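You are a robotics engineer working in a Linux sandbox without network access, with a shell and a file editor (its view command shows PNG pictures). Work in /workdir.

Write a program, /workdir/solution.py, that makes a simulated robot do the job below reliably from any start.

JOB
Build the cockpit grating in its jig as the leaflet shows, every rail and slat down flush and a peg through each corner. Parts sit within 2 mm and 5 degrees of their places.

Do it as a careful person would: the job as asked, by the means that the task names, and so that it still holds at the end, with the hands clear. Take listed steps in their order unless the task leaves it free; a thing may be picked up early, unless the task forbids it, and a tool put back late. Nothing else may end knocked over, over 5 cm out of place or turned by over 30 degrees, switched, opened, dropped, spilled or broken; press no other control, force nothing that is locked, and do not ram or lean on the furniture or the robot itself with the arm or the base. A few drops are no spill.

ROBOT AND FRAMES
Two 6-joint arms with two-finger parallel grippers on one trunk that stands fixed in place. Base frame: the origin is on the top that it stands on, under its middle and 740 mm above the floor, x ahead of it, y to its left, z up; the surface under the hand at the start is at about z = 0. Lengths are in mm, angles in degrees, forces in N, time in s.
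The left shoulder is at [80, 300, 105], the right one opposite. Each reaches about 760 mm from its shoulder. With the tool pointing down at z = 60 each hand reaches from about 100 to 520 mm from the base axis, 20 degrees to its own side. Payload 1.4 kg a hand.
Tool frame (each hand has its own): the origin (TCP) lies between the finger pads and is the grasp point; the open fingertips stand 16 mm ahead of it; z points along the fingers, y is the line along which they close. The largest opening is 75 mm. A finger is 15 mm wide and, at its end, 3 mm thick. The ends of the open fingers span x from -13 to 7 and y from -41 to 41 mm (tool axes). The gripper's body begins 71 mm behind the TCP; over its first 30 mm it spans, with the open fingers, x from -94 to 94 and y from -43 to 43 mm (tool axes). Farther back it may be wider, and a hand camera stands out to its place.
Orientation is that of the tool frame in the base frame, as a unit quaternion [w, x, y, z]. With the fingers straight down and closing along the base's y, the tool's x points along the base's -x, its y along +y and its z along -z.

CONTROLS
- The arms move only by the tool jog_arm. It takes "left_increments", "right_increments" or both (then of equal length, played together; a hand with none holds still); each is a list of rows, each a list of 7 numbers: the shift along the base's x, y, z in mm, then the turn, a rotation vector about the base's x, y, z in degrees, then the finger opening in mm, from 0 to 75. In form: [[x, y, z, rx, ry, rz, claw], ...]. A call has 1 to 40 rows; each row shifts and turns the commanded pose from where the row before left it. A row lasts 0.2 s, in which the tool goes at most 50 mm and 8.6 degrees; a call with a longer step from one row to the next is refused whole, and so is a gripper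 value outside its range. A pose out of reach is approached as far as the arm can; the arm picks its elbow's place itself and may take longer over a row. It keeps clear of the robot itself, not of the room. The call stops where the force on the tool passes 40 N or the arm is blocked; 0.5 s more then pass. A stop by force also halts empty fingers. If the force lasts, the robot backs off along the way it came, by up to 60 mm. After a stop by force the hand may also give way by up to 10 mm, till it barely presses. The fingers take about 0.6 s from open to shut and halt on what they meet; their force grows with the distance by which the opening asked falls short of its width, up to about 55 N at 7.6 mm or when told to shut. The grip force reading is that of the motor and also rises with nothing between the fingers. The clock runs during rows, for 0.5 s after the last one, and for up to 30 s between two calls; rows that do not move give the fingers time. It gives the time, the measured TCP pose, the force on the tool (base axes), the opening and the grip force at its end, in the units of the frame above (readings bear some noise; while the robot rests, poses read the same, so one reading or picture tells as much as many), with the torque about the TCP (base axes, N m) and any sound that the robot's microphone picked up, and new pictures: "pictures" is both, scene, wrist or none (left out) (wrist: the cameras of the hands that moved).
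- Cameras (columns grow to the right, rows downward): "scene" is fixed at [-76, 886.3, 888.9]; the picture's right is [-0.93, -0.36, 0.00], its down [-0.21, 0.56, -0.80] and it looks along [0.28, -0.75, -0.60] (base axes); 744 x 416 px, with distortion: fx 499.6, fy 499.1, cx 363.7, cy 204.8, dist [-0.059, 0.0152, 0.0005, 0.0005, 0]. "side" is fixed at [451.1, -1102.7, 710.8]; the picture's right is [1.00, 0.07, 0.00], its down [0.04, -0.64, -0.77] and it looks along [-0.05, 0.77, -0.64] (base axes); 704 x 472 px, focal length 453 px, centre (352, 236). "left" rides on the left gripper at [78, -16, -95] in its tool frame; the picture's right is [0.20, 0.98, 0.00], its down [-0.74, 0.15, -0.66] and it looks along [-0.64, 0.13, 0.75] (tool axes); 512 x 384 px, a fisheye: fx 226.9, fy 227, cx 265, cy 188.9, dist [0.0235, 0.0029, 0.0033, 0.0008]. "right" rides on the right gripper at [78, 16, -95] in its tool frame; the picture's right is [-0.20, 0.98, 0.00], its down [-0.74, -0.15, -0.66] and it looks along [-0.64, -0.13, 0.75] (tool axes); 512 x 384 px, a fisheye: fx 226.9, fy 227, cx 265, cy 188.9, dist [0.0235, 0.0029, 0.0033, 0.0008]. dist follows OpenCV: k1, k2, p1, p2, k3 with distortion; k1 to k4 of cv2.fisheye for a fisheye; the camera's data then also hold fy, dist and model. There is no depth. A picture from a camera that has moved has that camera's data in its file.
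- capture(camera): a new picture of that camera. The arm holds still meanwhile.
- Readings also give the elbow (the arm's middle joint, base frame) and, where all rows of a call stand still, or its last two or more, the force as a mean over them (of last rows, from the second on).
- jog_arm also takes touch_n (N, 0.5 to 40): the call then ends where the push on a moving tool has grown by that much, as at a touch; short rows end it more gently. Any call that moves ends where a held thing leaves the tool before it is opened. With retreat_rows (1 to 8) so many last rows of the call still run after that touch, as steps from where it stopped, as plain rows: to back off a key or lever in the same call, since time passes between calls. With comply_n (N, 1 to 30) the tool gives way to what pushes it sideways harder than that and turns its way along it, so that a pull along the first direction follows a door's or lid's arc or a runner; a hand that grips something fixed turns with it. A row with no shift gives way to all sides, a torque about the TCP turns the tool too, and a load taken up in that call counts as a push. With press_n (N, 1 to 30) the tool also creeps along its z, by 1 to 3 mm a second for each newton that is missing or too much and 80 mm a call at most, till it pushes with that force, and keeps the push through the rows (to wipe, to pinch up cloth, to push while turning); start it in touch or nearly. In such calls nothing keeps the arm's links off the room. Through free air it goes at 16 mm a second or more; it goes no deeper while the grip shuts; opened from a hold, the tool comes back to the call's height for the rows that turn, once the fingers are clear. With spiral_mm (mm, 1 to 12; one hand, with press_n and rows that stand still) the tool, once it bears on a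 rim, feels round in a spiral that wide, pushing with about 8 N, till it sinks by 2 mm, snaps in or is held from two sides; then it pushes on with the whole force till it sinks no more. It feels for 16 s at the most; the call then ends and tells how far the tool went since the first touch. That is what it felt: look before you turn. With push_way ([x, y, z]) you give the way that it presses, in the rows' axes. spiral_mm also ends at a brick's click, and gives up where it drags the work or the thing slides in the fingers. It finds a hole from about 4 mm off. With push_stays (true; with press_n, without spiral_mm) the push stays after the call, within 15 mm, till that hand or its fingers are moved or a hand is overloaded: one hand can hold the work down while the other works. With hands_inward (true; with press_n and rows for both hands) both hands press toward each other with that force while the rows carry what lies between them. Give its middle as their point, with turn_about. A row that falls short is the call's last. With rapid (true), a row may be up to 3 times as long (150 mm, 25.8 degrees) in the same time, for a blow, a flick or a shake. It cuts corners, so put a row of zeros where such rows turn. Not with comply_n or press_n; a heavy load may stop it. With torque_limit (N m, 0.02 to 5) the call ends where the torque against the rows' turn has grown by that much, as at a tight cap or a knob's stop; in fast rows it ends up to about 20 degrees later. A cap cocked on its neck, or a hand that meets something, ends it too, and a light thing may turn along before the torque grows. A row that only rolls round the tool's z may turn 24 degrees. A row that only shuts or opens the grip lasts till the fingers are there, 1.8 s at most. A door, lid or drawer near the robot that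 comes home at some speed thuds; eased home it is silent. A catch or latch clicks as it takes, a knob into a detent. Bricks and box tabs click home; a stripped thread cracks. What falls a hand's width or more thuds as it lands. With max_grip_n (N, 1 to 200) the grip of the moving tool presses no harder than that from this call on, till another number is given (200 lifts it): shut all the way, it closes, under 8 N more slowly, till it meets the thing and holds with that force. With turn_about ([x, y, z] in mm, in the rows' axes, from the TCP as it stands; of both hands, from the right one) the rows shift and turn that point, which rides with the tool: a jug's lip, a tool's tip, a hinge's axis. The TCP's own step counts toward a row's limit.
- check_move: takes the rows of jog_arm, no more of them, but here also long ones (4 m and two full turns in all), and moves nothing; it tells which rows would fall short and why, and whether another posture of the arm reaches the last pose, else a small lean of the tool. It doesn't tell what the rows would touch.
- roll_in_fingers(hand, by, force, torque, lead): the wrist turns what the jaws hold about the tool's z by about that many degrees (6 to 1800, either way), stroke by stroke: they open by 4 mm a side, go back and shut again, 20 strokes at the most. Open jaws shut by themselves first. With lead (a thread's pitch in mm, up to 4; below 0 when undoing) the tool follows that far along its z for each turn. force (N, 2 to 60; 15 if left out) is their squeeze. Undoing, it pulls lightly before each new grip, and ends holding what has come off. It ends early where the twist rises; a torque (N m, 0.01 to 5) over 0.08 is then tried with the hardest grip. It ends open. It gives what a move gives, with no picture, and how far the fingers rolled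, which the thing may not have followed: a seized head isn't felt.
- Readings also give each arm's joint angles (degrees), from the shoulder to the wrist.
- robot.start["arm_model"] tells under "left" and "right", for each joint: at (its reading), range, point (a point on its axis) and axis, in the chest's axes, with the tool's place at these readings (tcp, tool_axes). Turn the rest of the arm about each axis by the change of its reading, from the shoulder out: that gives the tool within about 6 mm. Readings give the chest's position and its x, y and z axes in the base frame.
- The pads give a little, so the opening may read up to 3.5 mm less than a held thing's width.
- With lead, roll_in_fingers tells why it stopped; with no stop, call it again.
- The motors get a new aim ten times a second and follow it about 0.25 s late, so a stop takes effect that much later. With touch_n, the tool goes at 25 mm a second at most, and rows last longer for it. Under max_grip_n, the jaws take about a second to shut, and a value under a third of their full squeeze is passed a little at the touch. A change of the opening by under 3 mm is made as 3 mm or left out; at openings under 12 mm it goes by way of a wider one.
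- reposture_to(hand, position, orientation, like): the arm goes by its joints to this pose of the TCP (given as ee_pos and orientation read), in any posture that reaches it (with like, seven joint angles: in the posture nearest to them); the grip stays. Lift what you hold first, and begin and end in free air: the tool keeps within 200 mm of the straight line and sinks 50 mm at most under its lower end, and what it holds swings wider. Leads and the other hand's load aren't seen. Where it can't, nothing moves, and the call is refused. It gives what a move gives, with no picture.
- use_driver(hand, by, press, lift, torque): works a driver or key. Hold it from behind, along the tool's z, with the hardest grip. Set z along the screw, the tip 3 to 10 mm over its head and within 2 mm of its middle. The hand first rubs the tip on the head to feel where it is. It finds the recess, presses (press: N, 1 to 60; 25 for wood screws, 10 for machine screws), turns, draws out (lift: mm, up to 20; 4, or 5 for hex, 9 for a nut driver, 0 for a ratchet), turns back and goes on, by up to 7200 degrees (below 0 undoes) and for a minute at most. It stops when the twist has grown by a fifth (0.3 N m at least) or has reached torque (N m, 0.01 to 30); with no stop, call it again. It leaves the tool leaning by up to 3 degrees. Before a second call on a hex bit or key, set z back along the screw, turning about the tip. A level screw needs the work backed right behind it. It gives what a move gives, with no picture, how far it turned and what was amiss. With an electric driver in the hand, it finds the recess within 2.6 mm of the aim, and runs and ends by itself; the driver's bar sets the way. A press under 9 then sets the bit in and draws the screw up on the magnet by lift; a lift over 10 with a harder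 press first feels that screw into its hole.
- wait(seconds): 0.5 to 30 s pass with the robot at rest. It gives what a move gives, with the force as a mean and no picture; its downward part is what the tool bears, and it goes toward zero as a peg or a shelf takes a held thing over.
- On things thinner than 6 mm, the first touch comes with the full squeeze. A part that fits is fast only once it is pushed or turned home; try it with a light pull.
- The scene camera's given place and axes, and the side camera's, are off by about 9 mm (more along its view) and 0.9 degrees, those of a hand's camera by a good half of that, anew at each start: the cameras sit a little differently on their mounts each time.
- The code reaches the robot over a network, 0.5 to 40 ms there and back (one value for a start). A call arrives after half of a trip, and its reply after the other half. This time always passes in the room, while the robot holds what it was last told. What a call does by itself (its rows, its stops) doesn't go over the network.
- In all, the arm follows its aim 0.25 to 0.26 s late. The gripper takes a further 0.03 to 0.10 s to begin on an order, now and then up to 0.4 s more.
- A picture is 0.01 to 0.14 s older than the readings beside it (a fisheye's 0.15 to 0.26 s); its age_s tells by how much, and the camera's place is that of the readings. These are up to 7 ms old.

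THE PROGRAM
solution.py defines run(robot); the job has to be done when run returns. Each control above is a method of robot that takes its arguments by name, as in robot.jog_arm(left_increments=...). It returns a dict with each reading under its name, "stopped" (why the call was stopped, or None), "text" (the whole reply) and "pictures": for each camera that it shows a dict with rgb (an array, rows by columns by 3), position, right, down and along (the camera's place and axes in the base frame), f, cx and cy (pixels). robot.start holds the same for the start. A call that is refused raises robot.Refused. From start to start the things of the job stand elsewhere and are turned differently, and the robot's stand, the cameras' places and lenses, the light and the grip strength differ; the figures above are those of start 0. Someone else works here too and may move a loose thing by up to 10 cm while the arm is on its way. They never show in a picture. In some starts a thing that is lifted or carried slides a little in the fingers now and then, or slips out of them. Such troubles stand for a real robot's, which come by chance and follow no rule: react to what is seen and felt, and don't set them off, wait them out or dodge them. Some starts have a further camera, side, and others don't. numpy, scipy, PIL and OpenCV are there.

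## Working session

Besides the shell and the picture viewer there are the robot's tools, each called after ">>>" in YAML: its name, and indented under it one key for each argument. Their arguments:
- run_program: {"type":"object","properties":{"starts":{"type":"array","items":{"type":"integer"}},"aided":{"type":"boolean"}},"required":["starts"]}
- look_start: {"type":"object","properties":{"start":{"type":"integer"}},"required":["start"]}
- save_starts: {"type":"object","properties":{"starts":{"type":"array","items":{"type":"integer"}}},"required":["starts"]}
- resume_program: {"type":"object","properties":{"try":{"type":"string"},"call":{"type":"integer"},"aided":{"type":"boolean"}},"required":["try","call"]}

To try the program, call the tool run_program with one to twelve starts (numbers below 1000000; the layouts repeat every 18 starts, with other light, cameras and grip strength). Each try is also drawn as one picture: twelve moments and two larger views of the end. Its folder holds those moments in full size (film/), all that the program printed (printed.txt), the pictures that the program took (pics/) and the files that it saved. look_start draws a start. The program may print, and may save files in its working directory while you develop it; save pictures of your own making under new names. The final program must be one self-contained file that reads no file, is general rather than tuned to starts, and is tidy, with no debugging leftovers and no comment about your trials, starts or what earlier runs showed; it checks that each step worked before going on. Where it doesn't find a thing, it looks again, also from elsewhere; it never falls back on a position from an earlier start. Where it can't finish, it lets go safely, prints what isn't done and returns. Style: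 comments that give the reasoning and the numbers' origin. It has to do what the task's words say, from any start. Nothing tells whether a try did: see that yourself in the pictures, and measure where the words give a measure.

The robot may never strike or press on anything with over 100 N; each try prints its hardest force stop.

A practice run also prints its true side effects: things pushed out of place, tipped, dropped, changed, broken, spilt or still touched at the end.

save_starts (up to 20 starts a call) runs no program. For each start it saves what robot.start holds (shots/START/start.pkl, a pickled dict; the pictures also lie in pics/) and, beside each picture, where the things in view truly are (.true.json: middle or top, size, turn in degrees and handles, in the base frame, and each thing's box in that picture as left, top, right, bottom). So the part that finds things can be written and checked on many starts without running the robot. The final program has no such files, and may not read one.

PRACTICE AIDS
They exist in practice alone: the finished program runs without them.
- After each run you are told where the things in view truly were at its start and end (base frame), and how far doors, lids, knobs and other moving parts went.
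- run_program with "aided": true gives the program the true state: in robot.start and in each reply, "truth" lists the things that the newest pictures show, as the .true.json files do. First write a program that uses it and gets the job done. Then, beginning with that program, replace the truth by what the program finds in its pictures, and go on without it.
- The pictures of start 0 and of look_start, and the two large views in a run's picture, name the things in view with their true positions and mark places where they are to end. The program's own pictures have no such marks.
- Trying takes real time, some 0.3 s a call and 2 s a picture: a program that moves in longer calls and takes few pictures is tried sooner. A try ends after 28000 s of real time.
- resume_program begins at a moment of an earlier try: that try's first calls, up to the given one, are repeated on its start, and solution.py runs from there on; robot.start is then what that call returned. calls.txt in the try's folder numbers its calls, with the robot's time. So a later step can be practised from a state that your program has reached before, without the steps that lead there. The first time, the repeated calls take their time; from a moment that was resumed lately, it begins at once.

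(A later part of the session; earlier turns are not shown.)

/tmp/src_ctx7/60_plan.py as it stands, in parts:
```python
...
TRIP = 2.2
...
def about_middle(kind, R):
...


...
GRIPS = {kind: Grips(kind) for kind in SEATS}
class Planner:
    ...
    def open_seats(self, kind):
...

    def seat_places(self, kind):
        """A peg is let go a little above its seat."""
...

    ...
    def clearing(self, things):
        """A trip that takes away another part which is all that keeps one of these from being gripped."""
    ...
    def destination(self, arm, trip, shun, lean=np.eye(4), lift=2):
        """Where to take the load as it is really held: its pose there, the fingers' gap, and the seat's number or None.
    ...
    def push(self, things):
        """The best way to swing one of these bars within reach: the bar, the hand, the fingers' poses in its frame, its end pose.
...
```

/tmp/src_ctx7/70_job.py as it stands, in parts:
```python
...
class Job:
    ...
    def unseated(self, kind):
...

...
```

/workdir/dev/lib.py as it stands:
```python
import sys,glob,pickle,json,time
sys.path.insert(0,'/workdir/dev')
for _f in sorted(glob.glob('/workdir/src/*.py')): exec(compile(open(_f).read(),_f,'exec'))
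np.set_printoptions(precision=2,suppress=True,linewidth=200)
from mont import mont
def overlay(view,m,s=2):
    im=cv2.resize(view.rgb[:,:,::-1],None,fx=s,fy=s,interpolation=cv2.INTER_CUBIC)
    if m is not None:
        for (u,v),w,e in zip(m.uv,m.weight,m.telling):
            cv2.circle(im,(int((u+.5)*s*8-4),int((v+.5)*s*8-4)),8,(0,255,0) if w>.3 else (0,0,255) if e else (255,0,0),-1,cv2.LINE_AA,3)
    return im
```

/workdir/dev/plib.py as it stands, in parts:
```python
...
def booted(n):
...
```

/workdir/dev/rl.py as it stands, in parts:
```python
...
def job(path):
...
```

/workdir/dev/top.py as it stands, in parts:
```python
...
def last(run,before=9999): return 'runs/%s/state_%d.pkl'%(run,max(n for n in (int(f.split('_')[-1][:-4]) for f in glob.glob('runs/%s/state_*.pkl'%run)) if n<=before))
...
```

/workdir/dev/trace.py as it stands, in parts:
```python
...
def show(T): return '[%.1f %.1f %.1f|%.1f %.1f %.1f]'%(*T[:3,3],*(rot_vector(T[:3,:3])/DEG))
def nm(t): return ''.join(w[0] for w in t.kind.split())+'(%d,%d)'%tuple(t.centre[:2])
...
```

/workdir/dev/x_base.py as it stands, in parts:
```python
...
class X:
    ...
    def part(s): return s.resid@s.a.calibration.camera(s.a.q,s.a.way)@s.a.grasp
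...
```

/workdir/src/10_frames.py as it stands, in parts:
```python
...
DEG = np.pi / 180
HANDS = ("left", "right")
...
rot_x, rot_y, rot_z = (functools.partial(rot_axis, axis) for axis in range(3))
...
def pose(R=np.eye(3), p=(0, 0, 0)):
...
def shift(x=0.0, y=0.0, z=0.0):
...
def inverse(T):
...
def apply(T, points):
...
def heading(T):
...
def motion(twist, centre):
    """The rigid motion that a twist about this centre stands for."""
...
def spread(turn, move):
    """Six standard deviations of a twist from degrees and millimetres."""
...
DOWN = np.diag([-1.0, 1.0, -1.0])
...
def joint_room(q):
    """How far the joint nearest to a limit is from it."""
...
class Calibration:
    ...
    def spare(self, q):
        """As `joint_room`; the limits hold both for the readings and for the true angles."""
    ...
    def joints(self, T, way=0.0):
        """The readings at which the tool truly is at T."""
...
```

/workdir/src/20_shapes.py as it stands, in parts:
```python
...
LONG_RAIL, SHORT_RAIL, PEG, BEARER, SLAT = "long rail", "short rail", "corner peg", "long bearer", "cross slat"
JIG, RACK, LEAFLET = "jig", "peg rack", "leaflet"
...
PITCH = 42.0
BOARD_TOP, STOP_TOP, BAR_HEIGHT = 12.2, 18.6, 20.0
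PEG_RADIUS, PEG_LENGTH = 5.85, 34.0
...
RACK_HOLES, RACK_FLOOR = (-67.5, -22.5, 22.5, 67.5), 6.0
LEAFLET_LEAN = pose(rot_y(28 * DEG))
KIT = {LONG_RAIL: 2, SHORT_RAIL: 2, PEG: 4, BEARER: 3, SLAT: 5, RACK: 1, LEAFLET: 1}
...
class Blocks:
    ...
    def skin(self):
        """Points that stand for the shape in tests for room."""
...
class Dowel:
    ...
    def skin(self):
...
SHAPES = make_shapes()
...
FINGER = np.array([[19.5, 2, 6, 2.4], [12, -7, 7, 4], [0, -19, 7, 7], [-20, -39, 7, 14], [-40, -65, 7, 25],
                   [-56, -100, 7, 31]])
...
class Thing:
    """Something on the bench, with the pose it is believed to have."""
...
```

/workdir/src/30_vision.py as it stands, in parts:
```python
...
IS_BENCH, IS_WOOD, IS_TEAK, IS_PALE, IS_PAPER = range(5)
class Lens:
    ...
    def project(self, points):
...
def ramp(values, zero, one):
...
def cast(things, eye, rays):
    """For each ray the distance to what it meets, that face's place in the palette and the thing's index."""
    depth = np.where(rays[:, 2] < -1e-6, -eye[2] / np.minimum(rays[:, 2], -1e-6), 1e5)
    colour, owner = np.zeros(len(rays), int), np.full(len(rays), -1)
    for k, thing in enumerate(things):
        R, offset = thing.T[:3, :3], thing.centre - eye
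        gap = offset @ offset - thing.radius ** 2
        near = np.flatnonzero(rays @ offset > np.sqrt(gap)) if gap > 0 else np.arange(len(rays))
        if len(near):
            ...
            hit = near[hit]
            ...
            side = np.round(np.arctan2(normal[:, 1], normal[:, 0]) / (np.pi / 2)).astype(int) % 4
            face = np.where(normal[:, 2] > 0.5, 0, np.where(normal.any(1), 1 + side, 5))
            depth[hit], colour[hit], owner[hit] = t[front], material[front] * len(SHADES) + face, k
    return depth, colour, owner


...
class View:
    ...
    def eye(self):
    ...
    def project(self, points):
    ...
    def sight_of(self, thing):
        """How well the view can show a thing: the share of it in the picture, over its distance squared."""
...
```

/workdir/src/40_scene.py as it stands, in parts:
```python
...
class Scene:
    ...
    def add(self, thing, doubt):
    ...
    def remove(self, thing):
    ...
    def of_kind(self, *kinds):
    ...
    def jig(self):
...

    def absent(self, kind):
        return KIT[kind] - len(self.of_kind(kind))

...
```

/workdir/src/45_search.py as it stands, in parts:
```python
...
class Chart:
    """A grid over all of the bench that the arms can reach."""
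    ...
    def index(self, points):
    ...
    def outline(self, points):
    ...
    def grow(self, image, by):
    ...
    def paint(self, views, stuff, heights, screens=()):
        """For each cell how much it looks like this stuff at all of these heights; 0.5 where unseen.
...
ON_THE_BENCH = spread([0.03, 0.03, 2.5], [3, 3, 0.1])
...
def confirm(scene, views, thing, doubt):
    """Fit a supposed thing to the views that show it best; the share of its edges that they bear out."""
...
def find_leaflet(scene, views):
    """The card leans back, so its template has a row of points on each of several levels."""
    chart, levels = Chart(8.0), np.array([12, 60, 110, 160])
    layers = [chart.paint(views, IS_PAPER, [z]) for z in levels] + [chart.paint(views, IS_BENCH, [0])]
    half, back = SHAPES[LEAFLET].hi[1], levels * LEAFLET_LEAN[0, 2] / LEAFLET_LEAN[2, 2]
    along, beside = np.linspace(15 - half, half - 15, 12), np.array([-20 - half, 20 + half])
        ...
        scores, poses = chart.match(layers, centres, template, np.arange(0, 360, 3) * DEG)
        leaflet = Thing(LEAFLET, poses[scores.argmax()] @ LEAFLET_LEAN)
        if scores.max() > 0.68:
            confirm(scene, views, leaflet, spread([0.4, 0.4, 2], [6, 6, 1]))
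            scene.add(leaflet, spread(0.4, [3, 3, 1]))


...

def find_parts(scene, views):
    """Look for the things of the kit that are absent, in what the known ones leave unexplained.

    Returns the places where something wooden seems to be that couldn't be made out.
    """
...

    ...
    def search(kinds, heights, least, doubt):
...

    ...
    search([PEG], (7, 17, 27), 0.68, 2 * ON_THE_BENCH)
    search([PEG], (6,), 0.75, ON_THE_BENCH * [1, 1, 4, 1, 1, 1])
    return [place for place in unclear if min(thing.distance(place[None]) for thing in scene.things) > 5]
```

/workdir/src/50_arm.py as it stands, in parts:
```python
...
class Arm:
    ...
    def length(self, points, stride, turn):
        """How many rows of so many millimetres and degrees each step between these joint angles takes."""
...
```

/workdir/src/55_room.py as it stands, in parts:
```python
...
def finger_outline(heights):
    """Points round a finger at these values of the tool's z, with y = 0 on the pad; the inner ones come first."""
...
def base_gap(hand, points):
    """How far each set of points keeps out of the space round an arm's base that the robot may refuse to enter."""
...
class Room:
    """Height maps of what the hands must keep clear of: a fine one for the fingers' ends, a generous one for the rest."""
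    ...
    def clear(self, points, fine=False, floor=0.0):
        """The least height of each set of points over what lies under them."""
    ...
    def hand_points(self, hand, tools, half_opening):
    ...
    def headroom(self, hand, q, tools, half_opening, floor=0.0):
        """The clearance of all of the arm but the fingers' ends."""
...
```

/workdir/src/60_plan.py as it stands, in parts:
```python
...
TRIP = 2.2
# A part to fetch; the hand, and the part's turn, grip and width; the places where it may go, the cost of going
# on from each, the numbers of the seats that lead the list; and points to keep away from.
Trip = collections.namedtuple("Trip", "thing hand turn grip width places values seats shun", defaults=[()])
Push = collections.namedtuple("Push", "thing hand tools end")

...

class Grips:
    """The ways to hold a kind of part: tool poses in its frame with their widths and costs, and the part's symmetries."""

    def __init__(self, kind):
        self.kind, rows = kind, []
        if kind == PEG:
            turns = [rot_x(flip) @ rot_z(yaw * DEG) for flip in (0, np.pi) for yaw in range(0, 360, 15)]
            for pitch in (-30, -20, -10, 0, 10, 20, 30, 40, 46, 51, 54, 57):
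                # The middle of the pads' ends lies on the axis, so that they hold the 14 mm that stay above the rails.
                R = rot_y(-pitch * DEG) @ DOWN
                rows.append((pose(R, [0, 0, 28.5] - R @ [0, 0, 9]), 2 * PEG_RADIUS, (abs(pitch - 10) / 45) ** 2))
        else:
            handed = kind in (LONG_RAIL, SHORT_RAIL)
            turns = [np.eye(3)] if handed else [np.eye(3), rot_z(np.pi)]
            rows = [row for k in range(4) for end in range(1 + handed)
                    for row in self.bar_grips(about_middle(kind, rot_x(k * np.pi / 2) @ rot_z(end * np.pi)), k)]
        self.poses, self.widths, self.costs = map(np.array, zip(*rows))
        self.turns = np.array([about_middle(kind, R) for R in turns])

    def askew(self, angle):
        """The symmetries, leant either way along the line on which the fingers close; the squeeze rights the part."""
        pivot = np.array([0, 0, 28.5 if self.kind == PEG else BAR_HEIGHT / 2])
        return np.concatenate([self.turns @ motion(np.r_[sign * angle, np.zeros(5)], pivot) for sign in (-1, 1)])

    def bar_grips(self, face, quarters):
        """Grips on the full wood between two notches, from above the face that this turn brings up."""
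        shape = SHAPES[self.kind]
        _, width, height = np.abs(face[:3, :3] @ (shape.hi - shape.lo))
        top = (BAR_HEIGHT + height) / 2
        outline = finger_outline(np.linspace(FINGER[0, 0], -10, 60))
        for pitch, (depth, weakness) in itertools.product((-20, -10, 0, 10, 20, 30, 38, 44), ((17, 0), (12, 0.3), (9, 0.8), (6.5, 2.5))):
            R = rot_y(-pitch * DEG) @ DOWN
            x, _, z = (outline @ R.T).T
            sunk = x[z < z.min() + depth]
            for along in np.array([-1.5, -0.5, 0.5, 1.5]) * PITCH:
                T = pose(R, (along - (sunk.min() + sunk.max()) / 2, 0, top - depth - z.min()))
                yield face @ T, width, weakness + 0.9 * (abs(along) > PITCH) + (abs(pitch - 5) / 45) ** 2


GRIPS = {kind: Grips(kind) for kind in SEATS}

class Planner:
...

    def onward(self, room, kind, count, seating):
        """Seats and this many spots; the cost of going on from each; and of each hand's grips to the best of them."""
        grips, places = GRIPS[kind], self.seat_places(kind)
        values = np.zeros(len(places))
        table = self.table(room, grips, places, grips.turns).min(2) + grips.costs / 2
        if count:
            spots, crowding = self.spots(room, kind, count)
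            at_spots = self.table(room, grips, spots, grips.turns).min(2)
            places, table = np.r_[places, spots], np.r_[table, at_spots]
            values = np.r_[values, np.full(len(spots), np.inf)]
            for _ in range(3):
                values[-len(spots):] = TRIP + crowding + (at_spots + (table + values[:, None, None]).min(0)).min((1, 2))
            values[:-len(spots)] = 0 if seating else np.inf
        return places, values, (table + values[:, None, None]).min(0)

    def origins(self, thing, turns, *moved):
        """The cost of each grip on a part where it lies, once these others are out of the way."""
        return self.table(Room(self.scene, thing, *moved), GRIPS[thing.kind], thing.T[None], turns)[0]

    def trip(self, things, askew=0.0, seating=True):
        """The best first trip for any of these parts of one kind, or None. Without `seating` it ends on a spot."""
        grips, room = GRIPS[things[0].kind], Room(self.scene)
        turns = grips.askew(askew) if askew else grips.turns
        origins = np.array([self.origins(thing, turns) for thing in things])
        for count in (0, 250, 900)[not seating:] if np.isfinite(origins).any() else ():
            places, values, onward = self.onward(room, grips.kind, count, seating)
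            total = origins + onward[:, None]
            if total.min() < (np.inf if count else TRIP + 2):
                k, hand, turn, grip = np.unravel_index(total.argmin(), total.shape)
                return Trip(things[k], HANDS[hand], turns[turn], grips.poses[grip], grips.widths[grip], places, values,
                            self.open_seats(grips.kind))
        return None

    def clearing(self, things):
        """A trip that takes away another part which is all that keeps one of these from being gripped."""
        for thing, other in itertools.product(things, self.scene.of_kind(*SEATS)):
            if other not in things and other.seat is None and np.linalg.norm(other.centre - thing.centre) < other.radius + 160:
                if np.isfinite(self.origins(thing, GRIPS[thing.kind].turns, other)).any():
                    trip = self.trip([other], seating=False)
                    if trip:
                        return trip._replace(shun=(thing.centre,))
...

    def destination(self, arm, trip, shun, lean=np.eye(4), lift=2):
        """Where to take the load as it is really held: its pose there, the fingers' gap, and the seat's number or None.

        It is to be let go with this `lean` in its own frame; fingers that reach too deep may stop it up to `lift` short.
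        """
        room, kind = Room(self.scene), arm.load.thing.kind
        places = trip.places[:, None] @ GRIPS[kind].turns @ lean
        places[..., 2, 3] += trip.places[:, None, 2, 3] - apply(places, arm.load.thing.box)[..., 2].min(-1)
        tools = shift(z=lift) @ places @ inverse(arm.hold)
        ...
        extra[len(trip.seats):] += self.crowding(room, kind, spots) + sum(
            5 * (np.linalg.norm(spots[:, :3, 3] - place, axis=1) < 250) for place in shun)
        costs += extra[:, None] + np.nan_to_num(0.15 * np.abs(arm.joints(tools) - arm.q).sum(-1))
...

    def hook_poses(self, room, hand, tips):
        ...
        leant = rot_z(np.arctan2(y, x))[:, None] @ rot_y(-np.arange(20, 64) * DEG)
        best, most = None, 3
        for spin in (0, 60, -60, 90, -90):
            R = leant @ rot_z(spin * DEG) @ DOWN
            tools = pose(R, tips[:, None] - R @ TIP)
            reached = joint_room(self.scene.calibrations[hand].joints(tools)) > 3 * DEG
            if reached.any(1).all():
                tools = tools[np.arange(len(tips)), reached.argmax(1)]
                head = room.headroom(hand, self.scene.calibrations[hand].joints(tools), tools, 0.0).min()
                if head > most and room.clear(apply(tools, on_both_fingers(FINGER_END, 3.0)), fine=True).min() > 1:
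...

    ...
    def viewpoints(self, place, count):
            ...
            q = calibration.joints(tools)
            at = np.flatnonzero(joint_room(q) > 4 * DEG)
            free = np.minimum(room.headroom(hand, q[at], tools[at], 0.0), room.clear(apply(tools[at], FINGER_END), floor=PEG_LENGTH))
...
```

View /tmp/a.png

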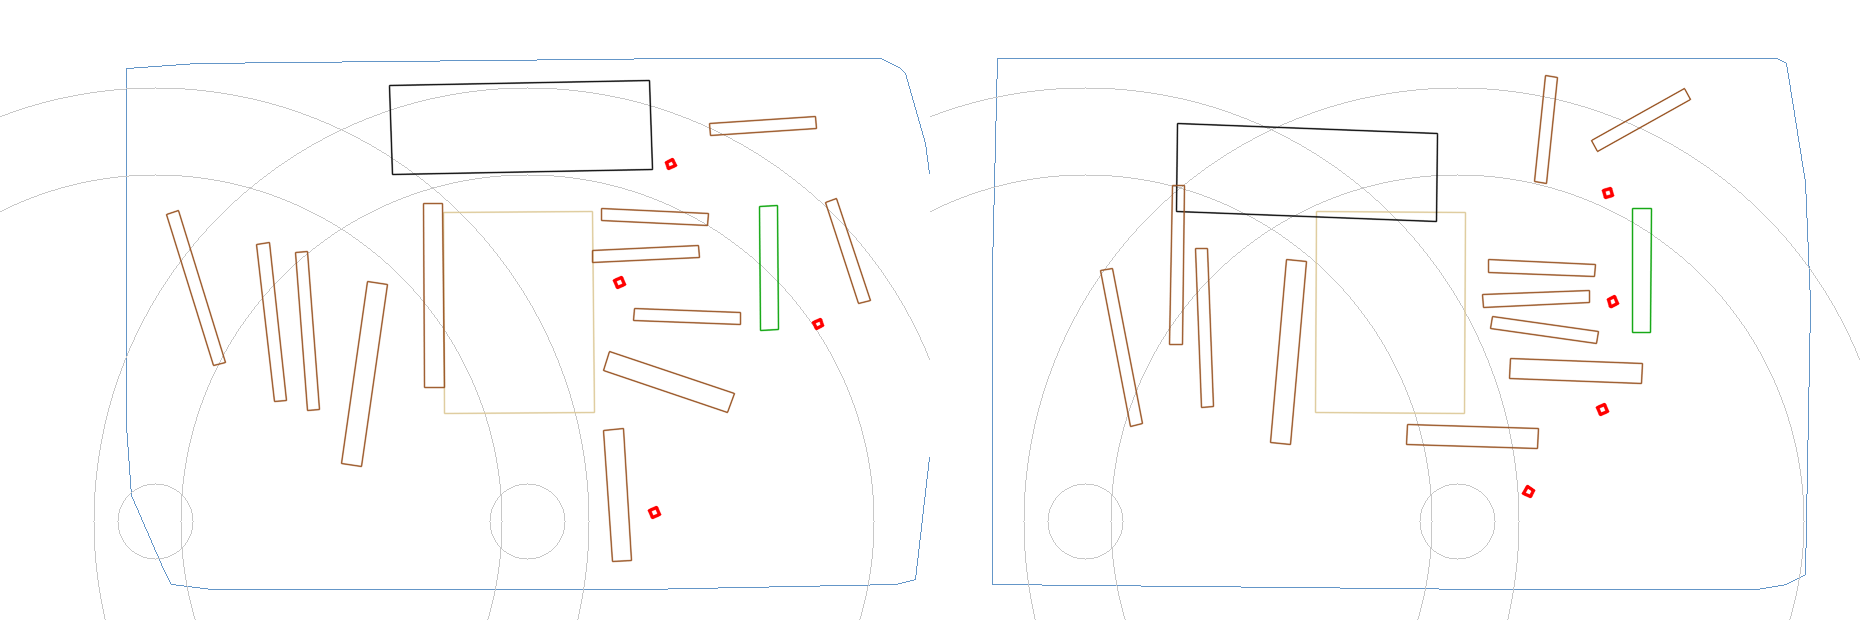

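```bash
cd /workdir && python - <<'E'
import cv2,numpy as np,glob
ims=[]
for n in range(18):
    im=cv2.imread(f'shots/{n}/pics/000_scene.png');ims.append(cv2.putText(cv2.resize(im,(372,208),interpolation=cv2.INTER_AREA),str(n),(5,20),0,.7,(0,0,255),2))
ims+= [ims[0]*0]*2
cv2.imwrite('/tmp/a.png',np.vstack([np.hstack(ims[k:k+4]) for k in range(0,20,4)]))
E
```

```text
(no output)
```

View /tmp/a.png

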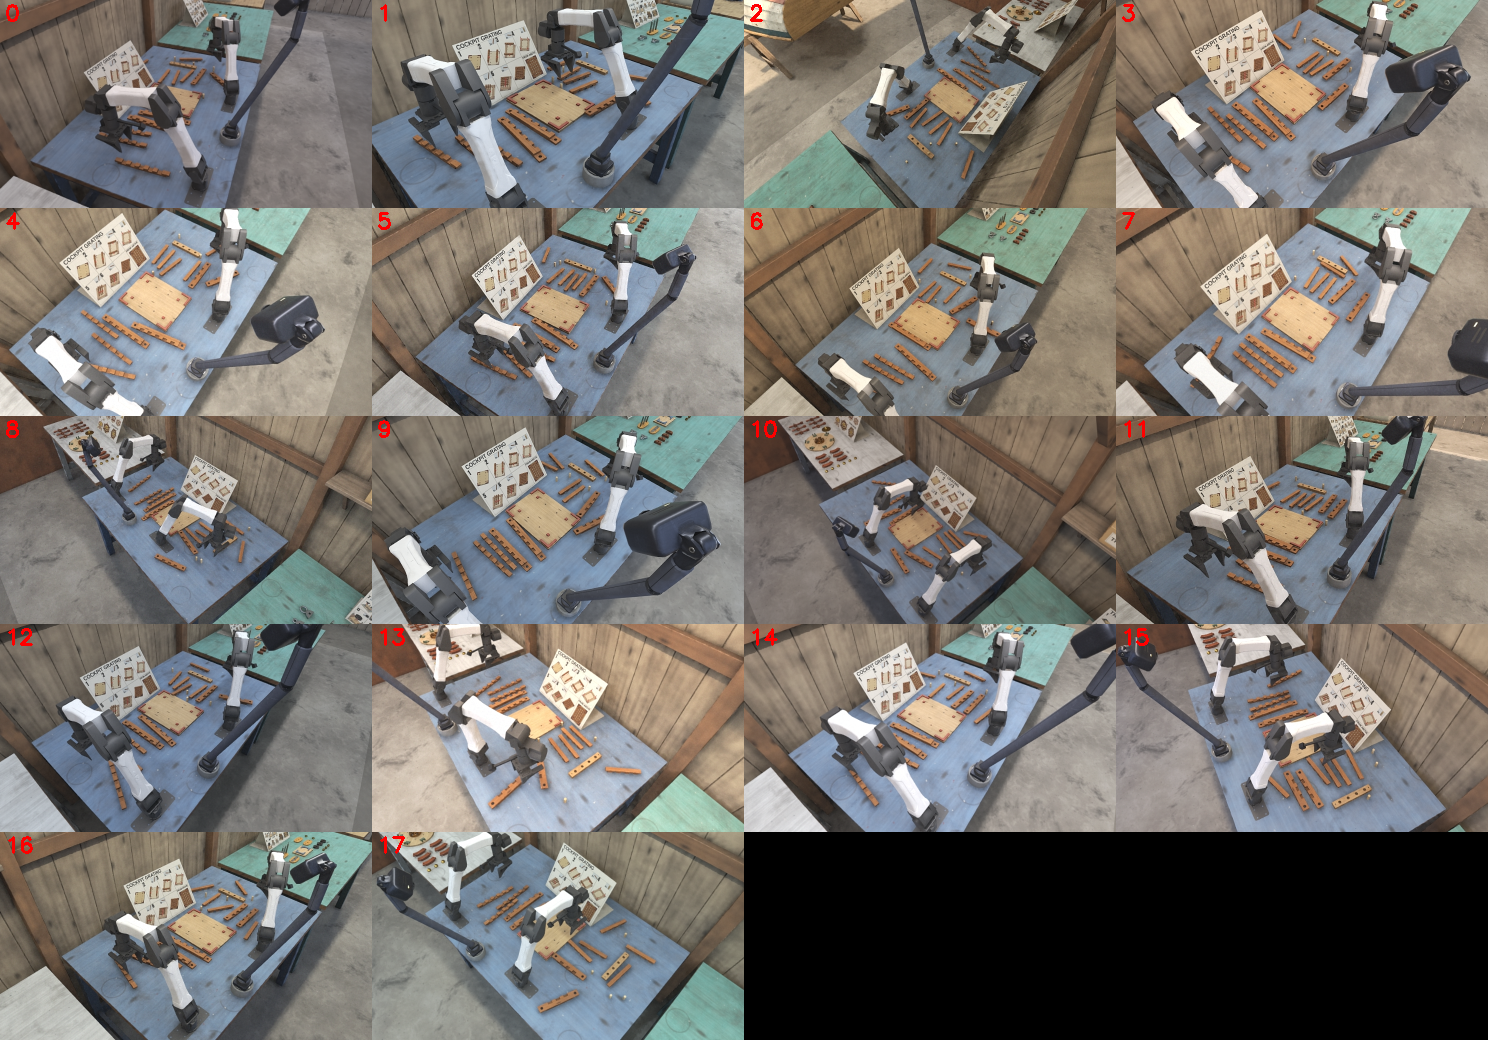

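```bash
cd /workdir && cat > dev/t42.py <<'E'
exec(open('/workdir/dev/plib.py').read())
ims=[]
for n in map(int,sys.argv[1:]):
    scene,views=booted(n);find_leaflet(scene,views);L,=scene.of_kind(LEAFLET)
    print(n,L.T[:3,3].round(),(heading(L.T)/DEG).round(1),(np.arccos(L.T[2,2])/DEG).round(1),'jig',scene.jig.T[:2,3].round(),[ '%.2f'%confirm(scene,[v],Thing(LEAFLET,L.T),spread(.1,.5)) for v in sorted(views,key=lambda v:-v.sight_of(L))[:3]] if 0 else '')
    for v in sorted(views,key=lambda v:-v.sight_of(L))[0:5:2]:
        im=v.rgb[:,:,::-1].copy();c=np.array([[0,-210,0],[0,210,0],[0,210,297],[0,-210,297],[0,-210,0]])
        p=np.concatenate([np.linspace(a,b,30) for a,b in zip(c,c[1:])])
        for u in v.project(apply(L.T,p)): cv2.circle(im,tuple(u.round().astype(int).tolist()),1,(0,0,255),-1)
        ims.append(im)
cv2.imwrite('/tmp/a.png',np.vstack([np.hstack(ims[k:k+3]) for k in range(0,len(ims),3)]))
E
python dev/t42.py 3 1 6
```

```text
3 [558. -48.  -0.] -4.3 28.0 jig [ 397. -192.] 
1 [ 579. -169.    4.] 3.1 29.3 jig [ 393. -192.] 
6 [ 611. -290.    1.] -0.3 28.6 jig [ 398. -290.] 
```

View /tmp/a.png

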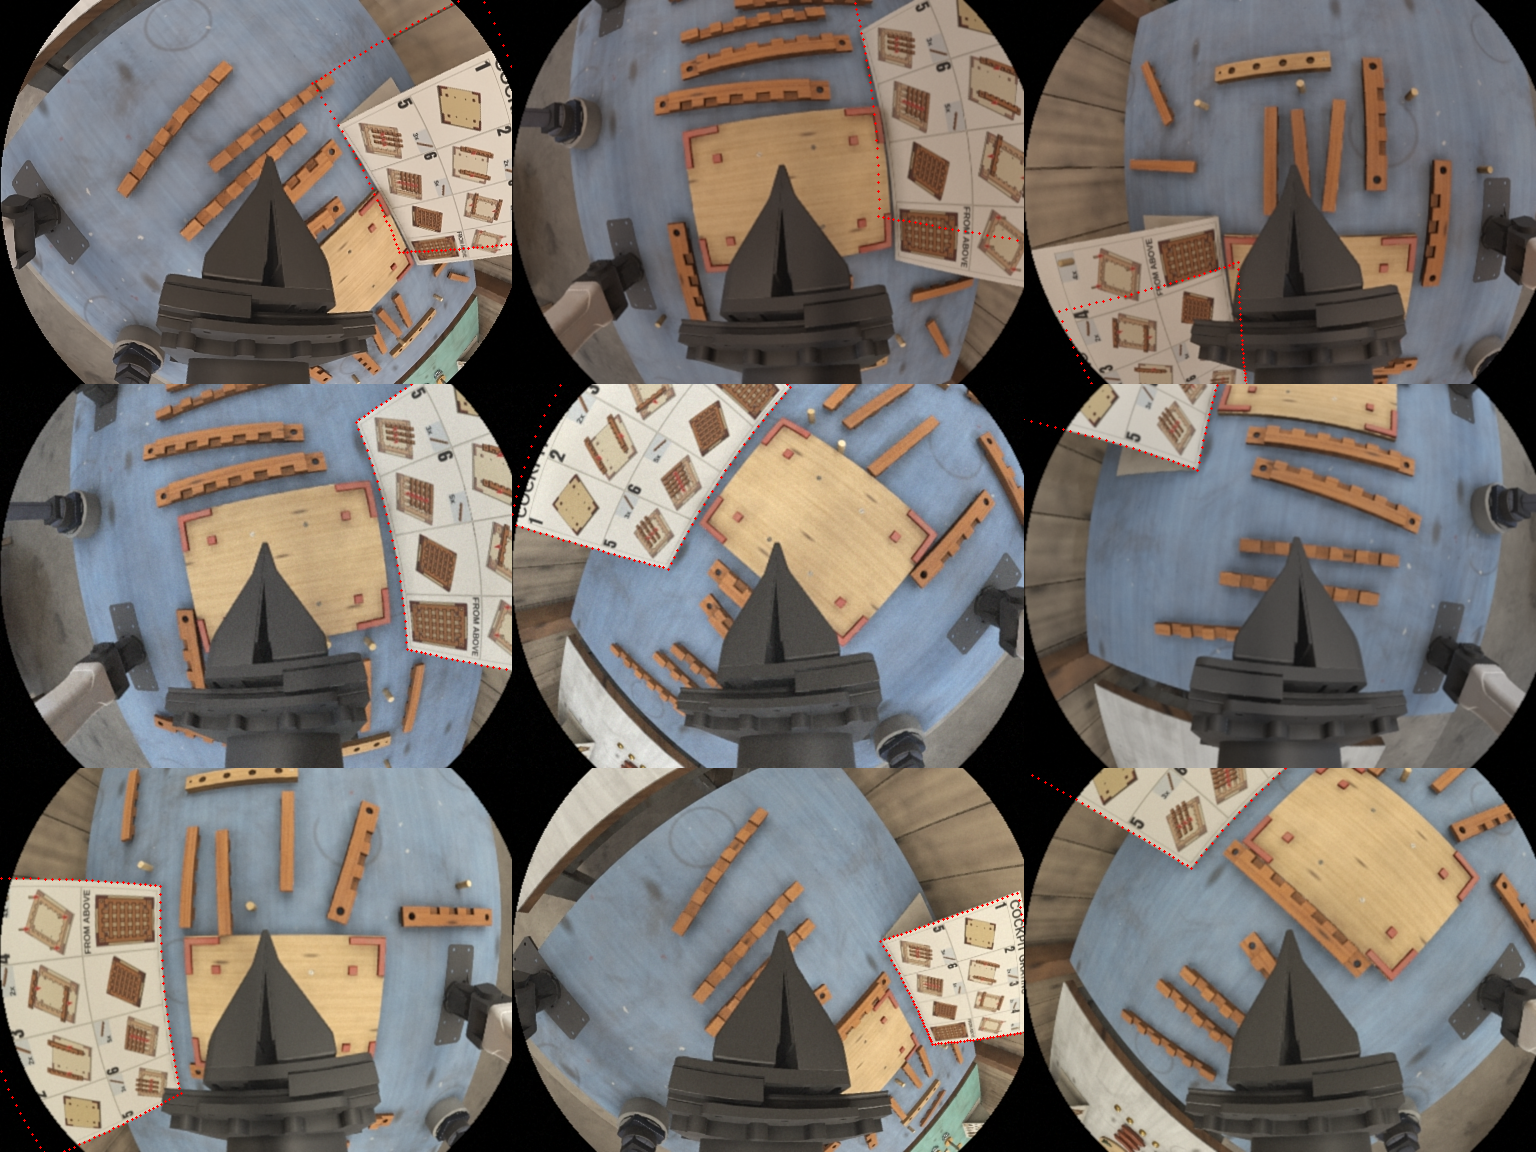

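```bash
cd /workdir && python - <<'E'
def sub(f,a,b,n=1):
    s=open(f).read();assert s.count(a)>=1,(f,a);open(f,'w').write(s.replace(a,b,n))
sub('src/30_vision.py','normal[:, 2] > 0.5, 0,','normal[:, 2] > 0.4, 0,')
f='src/45_search.py'
sub(f,'''    layers = [chart.paint(views, IS_PAPER, [z]) for z in levels] + [chart.paint(views, IS_BENCH, [0])]
''','''    ground = np.maximum(chart.paint(views, IS_BENCH, [0]), chart.grow(chart.outline(scene.jig.corners), 8))
    layers = [chart.paint(views, IS_PAPER, [z]) for z in levels] + [ground]
''')
sub(f,'''        leaflet = Thing(LEAFLET, poses[scores.argmax()] @ LEAFLET_LEAN)
        if scores.max() > 0.68:
            confirm(scene, views, leaflet, spread([0.4, 0.4, 2], [6, 6, 1]))
            scene.add(leaflet, spread(0.4, [3, 3, 1]))
''','''        if scores.max() > 0.66:
            # The template is least sure of the card's place along its length.
            trials = [Thing(LEAFLET, poses[scores.argmax()] @ shift(y=y) @ LEAFLET_LEAN) for y in (0, 25, -25, 50, -50, 80, -80)]
            shares = [confirm(scene, views, trial, spread([0.3, 0.6, 2], [8, 10, 1])) for trial in trials]
            scene.add(trials[np.argmax(shares)], spread(0.4, [3, 3, 1]))
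''')
E
cat > dev/t43.py <<'E'
exec(open('/workdir/dev/plib.py').read())
_c=confirm;LOG=[]
def confirm(s,v,t,d):
    y=t.T[1,3];o=_c(s,v,t,d);LOG.append((o,y,t.T[1,3]));return o
_m=Chart.match
def match(*a):
    o=_m(*a);S.append(o[0].max());return o
Chart.match=match
for n in map(int,sys.argv[1:]):
    S=[];LOG.clear();scene,views=booted(n);t=time.time();find_leaflet(scene,views);L,=scene.of_kind(LEAFLET)
    print(n,'%.2f'%S[0],L.T[:3,3].round(),(heading(L.T)/DEG).round(1),(np.arccos(L.T[2,2])/DEG).round(1),'%.0fs'%(time.time()-t),' '.join('%.2f:%d'%(o,b-L.T[1,3]) for o,a,b in LOG))
E
(OMP_NUM_THREADS=1 python dev/t43.py 0 1 2 3 4 5 6 7 8 > /tmp/1.txt 2>&1 & OMP_NUM_THREADS=1 python dev/t43.py 9 10 12 13 14 15 16 17 > /tmp/2.txt 2>&1; wait; cat /tmp/1.txt /tmp/2.txt)
```

```text
0 0.91 [ 572. -131.    4.] -3.2 29.5 1s 0.75:0 0.76:0 0.77:0 0.49:45 0.47:-52 0.47:79 0.46:-81
1 0.90 [ 579. -169.    4.] 3.1 29.6 1s 0.75:0 0.71:2 0.88:0 0.47:40 0.47:-45 0.43:79 0.44:-81
2 0.90 [ 530. -115.    5.] 1.0 29.8 1s 0.75:0 0.79:0 0.57:-17 0.89:0 0.45:-57 0.44:84 0.38:-75
3 0.91 [ 566. -134.    4.] 1.2 29.6 1s 0.61:0 0.57:4 0.43:-22 0.37:47 0.37:-52 0.34:84 0.36:-72
4 0.92 [ 597. -197.    4.] -1.2 29.5 1s 0.75:0 0.51:30 0.75:0 0.48:54 0.48:-44 0.46:80 0.46:-74
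5 0.93 [ 594. -178.    4.] 1.5 29.5 1s 0.78:0 0.91:0 0.92:0 0.92:0 0.47:-49 0.44:84 0.44:-81
6 0.91 [ 611. -290.    2.] -0.2 29.0 1s 0.78:0 0.60:0 0.51:-40 0.39:34 0.51:-40 0.36:68 0.44:-84
7 0.92 [ 573. -137.    4.] 0.2 29.5 1s 0.75:0 0.75:0 0.52:-24 0.75:0 0.49:-54 0.45:76 0.47:-84
8 0.92 [ 487. -183.    3.] 3.0 29.3 1s 0.65:0 0.67:0 0.69:0 0.68:3 0.43:-37 0.35:82 0.39:-79
9 0.93 [ 580. -272.    3.] 4.2 28.8 1s 0.88:0 0.88:0 0.86:0 0.43:35 0.50:-53 0.38:79 0.47:-77
10 0.91 [588. 213.   4.] -0.0 29.1 1s 0.75:0 0.84:0 0.77:0 0.49:40 0.48:-54 0.45:76 0.45:-75
12 0.90 [ 578. -108.    4.] 2.3 29.5 1s 0.75:0 0.75:0 0.49:-28 0.73:2 0.46:-54 0.46:73 0.44:-83
13 0.92 [ 611. -238.    5.] -0.6 29.4 1s 0.64:0 0.38:22 0.74:0 0.45:55 0.51:-38 0.45:95 0.46:-93
14 0.91 [ 589. -202.    4.] 1.6 29.4 1s 0.72:0 0.49:32 0.72:0 0.47:53 0.49:-42 0.43:81 0.47:-74
15 0.93 [607. -85.   4.] 0.1 29.5 1s 0.80:0 0.88:0 0.56:-21 0.51:62 0.47:-53 0.45:76 0.43:-95
16 0.90 [ 589. -162.    4.] -2.5 29.5 1s 0.74:0 0.76:0 0.54:-22 0.50:40 0.41:-54 0.45:74 0.45:-107
17 0.92 [ 592. -123.    4.] -5.5 29.6 1s 0.74:0 0.77:0 0.61:0 0.49:47 0.43:-29 0.46:74 0.19:-92
```

```bash
cd /workdir && python - <<'E'
def sub(f,a,b,n=1):
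    s=open(f).read();assert s.count(a)>=1,(f,a);open(f,'w').write(s.replace(a,b,n))
sub('src/20_shapes.py','LEAFLET_LEAN = pose(rot_y(28 * DEG))','LEAFLET_LEAN = pose(rot_y(30 * DEG), (0, 0, 4))')
f='src/45_search.py'
sub(f,'for y in (0, 25, -25, 50, -50, 80, -80)]','for y in (0, 20, -20)]')
sub(f,'spread([0.3, 0.6, 2], [8, 10, 1])','spread([0.3, 0.3, 2], [8, 10, 1])')
sub(f,'''def find_parts(scene, views):
    """Look for the things of the kit that are absent, in what the known ones leave unexplained.

''','''def find_parts(scene, views, fallen=False):
    """Look for the things of the kit that are absent, in what the known ones leave unexplained.

    Any scrap of wood passes for a lying peg, so these are sought only when one may have `fallen`.
''')
sub(f,'''    search([PEG], (6,), 0.75, ON_THE_BENCH * [1, 1, 4, 1, 1, 1])
''','''    if fallen:
        search([PEG], (6,), 0.75, ON_THE_BENCH * [1, 1, 4, 1, 1, 1])
''')
f='src/60_plan.py'
sub(f,'''# A part to fetch; the hand, and the part's turn, grip and width; the places where it may go, the cost of going
# on from each, the numbers of the seats that lead the list; and points to keep away from.
Trip = collections.namedtuple("Trip", "thing hand turn grip width places values seats shun", defaults=[()])
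''','''# A part to fetch; the hand, and the part's turn, grip and width; the places where it may go, the cost of going on
# from each, the numbers of the seats that lead the list; points to keep away from; and its lean when let go.
Trip = collections.namedtuple("Trip", "thing hand turn grip width places values seats shun lean", defaults=[(), np.eye(4)])
''')
s=open(f).read();a=s.index('class Grips:');b=s.index('GRIPS = {')
s=s[:a]+'''class Grips:
    """The ways to hold a kind of part, and the part's symmetries.

    A grip is a tool pose in the part's frame, a width, a cost, and a further cost for seating the part with it.
    """
    OUTLINE = finger_outline(np.linspace(FINGER[0, 0], -10, 60))

    def __init__(self, kind):
        self.kind = kind
        if kind == PEG:
            turns = [rot_x(flip) @ rot_z(yaw * DEG) for flip in (0, np.pi) for yaw in range(0, 360, 15)]
            rows = self.peg_grips()
        else:
            handed = kind in (LONG_RAIL, SHORT_RAIL)
            turns = [np.eye(3)] if handed else [np.eye(3), rot_z(np.pi)]
            rows = [row for k in range(4) for end in range(1 + handed)
                    for row in self.bar_grips(about_middle(kind, rot_x(k * np.pi / 2) @ rot_z(end * np.pi)))]
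        self.poses, self.widths, self.costs, pitches = map(np.array, zip(*rows))
        # From a hand that leans far, the camera sees the seat end-on.
        self.seating = 2 * ramp(np.abs(pitches), 30, 38) + 4 * ramp(np.abs(pitches), 44, 51)
        self.turns = np.array([about_middle(kind, R) for R in turns])

    def askew(self, angle):
        """The symmetries, leant either way along the line on which the fingers close; the squeeze rights the part."""
        if not angle:
            return self.turns
        pivot = np.array([0, 0, 28.5 if self.kind == PEG else BAR_HEIGHT / 2])
        return np.concatenate([self.turns @ motion(np.r_[sign * angle, np.zeros(5)], pivot) for sign in (-1, 1)])

    def peg_grips(self):
        for pitch in (-30, -20, -10, 0, 10, 20, 30, 40, 46, 51, 54, 57):
            # The middle of the pads' ends lies on the axis, so that they hold the 14 mm that stay above the rails.
            R = rot_y(-pitch * DEG) @ DOWN
            yield pose(R, [0, 0, 28.5] - R @ [0, 0, 9]), 2 * PEG_RADIUS, (abs(pitch - 10) / 45) ** 2, pitch
        for pitch in (-44, 58):
            # The hand can pitch by just a right angle, so a lying peg is taken at one end of that range
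            # and stood up at the other. The fingertips reach 4.3 mm past its axis.
            R = rot_y(-pitch * DEG) @ DOWN
            x, _, z = (self.OUTLINE @ R.T).T * [[np.sign(pitch)], [1], [1]]
            held = z[x > x.max() - 6]
            yield pose(R, (np.sign(pitch) * (4.3 - x.max()), 0, 24 - held.mean())), 2 * PEG_RADIUS, 4.0, pitch

    def bar_grips(self, face):
        """Grips on the full wood between two notches, from above the face that this turn brings up."""
        shape = SHAPES[self.kind]
        _, width, height = np.abs(face[:3, :3] @ (shape.hi - shape.lo))
        top = (BAR_HEIGHT + height) / 2
        for pitch in (-20, -10, 0, 10, 20, 30, 38, 44):
            R = rot_y(-pitch * DEG) @ DOWN
            x, _, z = (self.OUTLINE @ R.T).T
            for depth, weakness in ((17, 0), (12, 0.3), (9, 0.8), (6.5, 2.5)):
                sunk = x[z < z.min() + depth]
                for along in np.array([-1.5, -0.5, 0.5, 1.5]) * PITCH:
                    T = pose(R, (along - (sunk.min() + sunk.max()) / 2, 0, top - depth - z.min()))
                    yield face @ T, width, weakness + 0.9 * (abs(along) > PITCH) + (abs(pitch - 5) / 45) ** 2, pitch


'''+s[b:]
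a=s.index('    def onward(');b=s.index('    def clearing(')
s=s[:a]+'''    def onward(self, room, kind, count, seating):
        """Seats and this many spots; the cost of going on from each; and of each hand's grips to the best of them."""
        grips, places = GRIPS[kind], self.seat_places(kind)
        values = np.zeros(len(places))
        table = self.table(room, grips, places, grips.turns).min(2) + grips.costs / 2 + grips.seating
        if count:
            spots, crowding = self.spots(room, kind, count)
            at_spots = self.table(room, grips, spots, grips.turns).min(2)
            places, table = np.r_[places, spots], np.r_[table, at_spots]
            values = np.r_[values, np.full(len(spots), np.inf)]
            for _ in range(3):
                values[-len(spots):] = TRIP + crowding + (at_spots + (table + values[:, None, None]).min(0)).min((1, 2))
            values[:-len(spots)] = 0 if seating else np.inf
        return places, values, (table + values[:, None, None]).min(0)

    def origins(self, thing, turns, *moved):
        """The cost of each grip on a part where it lies, once these others are out of the way."""
        return self.table(Room(self.scene, thing, *moved), GRIPS[thing.kind], thing.T[None], turns)[0]

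    def trip(self, things, askew=0.0, seating=True):
        """The best first trip for any of these parts of one kind, or None. Without `seating` it ends on a spot."""
        grips, room = GRIPS[things[0].kind], Room(self.scene, *filter(self.scene.on_jig, things))
        turns, seats = grips.askew(askew), self.open_seats(grips.kind)
        origins = np.array([self.origins(thing, turns) for thing in things])
        for count in (0, 250, 900)[not seating:] if np.isfinite(origins).any() else ():
            places, values, onward = self.onward(room, grips.kind, count, seating)
            total = origins + onward[:, None]
            if total.min() < (np.inf if count else TRIP + 2):
                k, hand, turn, grip = np.unravel_index(total.argmin(), total.shape)
                values[:len(seats)] += grips.seating[grip]
                return Trip(things[k], HANDS[hand], turns[turn], grips.poses[grip], grips.widths[grip], places, values, seats)
        return None

    def righting(self, things, askew=0.0):
        """A trip that lets a toppled bar go with the hand rolled by 65 degrees, so that it tips onto its next face."""
        options = []
        for thing in things:
            if thing.kind != PEG and thing.T[2, 2] < 0.7:
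                grips, room = GRIPS[thing.kind], Room(self.scene)
                turns, (spots, crowding) = grips.askew(askew), self.spots(room, thing.kind, 200)
                origins = self.origins(thing, turns)
                for sign in (-1, 1):
                    lean = pose(rot_x(sign * (115 if thing.T[2, 2] < -0.7 else 25) * DEG))
                    places = shift(z=6 - apply(lean, thing.box)[:, 2].min()) @ spots @ lean
                    total = origins + (self.table(room, grips, places, grips.turns[:1]) + crowding[:, None, None, None]).min(0)
                    hand, turn, grip = np.unravel_index(total.argmin(), total.shape)
                    options.append((total.min(), Trip(thing, HANDS[hand], turns[turn], grips.poses[grip], grips.widths[grip],
                                                      spots, np.zeros(len(spots)), [], lean=lean)))
        cost, trip = min(options, key=lambda option: option[0], default=(np.inf, None))
        return trip if np.isfinite(cost) else None

'''+s[b:]
s=s.replace('''    def destination(self, arm, trip, shun, lean=np.eye(4), lift=2):
        """Where to take the load as it is really held: its pose there, the fingers' gap, and the seat's number or None.

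        It is to be let go with this `lean` in its own frame; fingers that reach too deep may stop it up to `lift` short.
        """''','''    def destination(self, arm, trip, lift):
        """Where to take the load as it is really held: its pose there, the fingers' gap, and the seat's number or None.

        Fingers that reach too deep may stop it up to `lift` short of the ground.
        """''')
s=s.replace("GRIPS[kind].turns @ lean\n","GRIPS[kind].turns @ trip.lean\n").replace("< 250) for place in shun)","< 250) for place in trip.shun)")
s=s.replace("reached = joint_room(self.scene.calibrations[hand].joints(tools)) > 3 * DEG","reached = calibration.spare(calibration.joints(tools)) > 3 * DEG")
s=s.replace("head = room.headroom(hand, self.scene.calibrations[hand].joints(tools), tools, 0.0).min()","head = room.headroom(hand, calibration.joints(tools), tools, 0.0).min()")
s=s.replace("        best, most = None, 3\n","        calibration, best, most = self.scene.calibrations[hand], None, 3\n")
s=s.replace("at = np.flatnonzero(joint_room(q) > 4 * DEG)","at = np.flatnonzero((calibration.spare(q) > 4 * DEG) & (base_gap(hand, room.hand_points(hand, tools, 0.0)) > 10))")
open(f,'w').write(s)
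sub('src/40_scene.py','''    def absent(self, kind):''','''    def on_jig(self, thing):
        """Whether some of a thing lies within the jig's outline and above its board."""
        x, y, z = apply(inverse(self.jig.T) @ thing.T, thing.shape.skin()).T
        half = self.jig.shape.hi - 8
        return bool(((abs(x) < half[0]) & (abs(y) < half[1]) & (z > BOARD_TOP)).any())

    def absent(self, kind):''')
E
cat > dev/t44.py <<'E'
exec(open('/workdir/dev/top.py').read().split("if __name__")[0])
for run,kind in (('027_start6',SLAT),('027_start2',SLAT),('027_start3',SHORT_RAIL)):
    j,d=job(last(run));j.planner.failures=[]
    for t in j.scene.of_kind(PEG):
        if abs(t.T[2,2])<.5: j.scene.remove(t)
    things=j.unseated(kind);print(run,[nm(t)+str(round(heading(t.T)/DEG)) for t in things])
    for name,f in (('trip',lambda:j.planner.trip(things)),('askew',lambda:j.planner.trip(things,12*DEG,False)),('push',lambda:j.planner.push(things)),('askew22',lambda:j.planner.trip(things,22*DEG,False))):
        t=time.time();p=f();print('  ',name,p is not None,'%.0fs'%(time.time()-t),show(p.end) if isinstance(p,Push) else '')
E
python dev/t44.py
```

```text
027_start6 ['cs(698,-681)94']
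   trip False 0s 
   askew False 0s 
   push False 0s 
   askew22 False 0s 
027_start2 ['cs(692,-443)105']
   trip False 0s 
   askew False 0s 
   push True 0s [654.8 -475.1 0.0|0.0 -0.0 155.2]
   askew22 False 0s 
027_start3 ['sr(187,-325)-107']
   trip False 3s 
   askew False 3s 
   push False 0s 
   askew22 False 3s 
```

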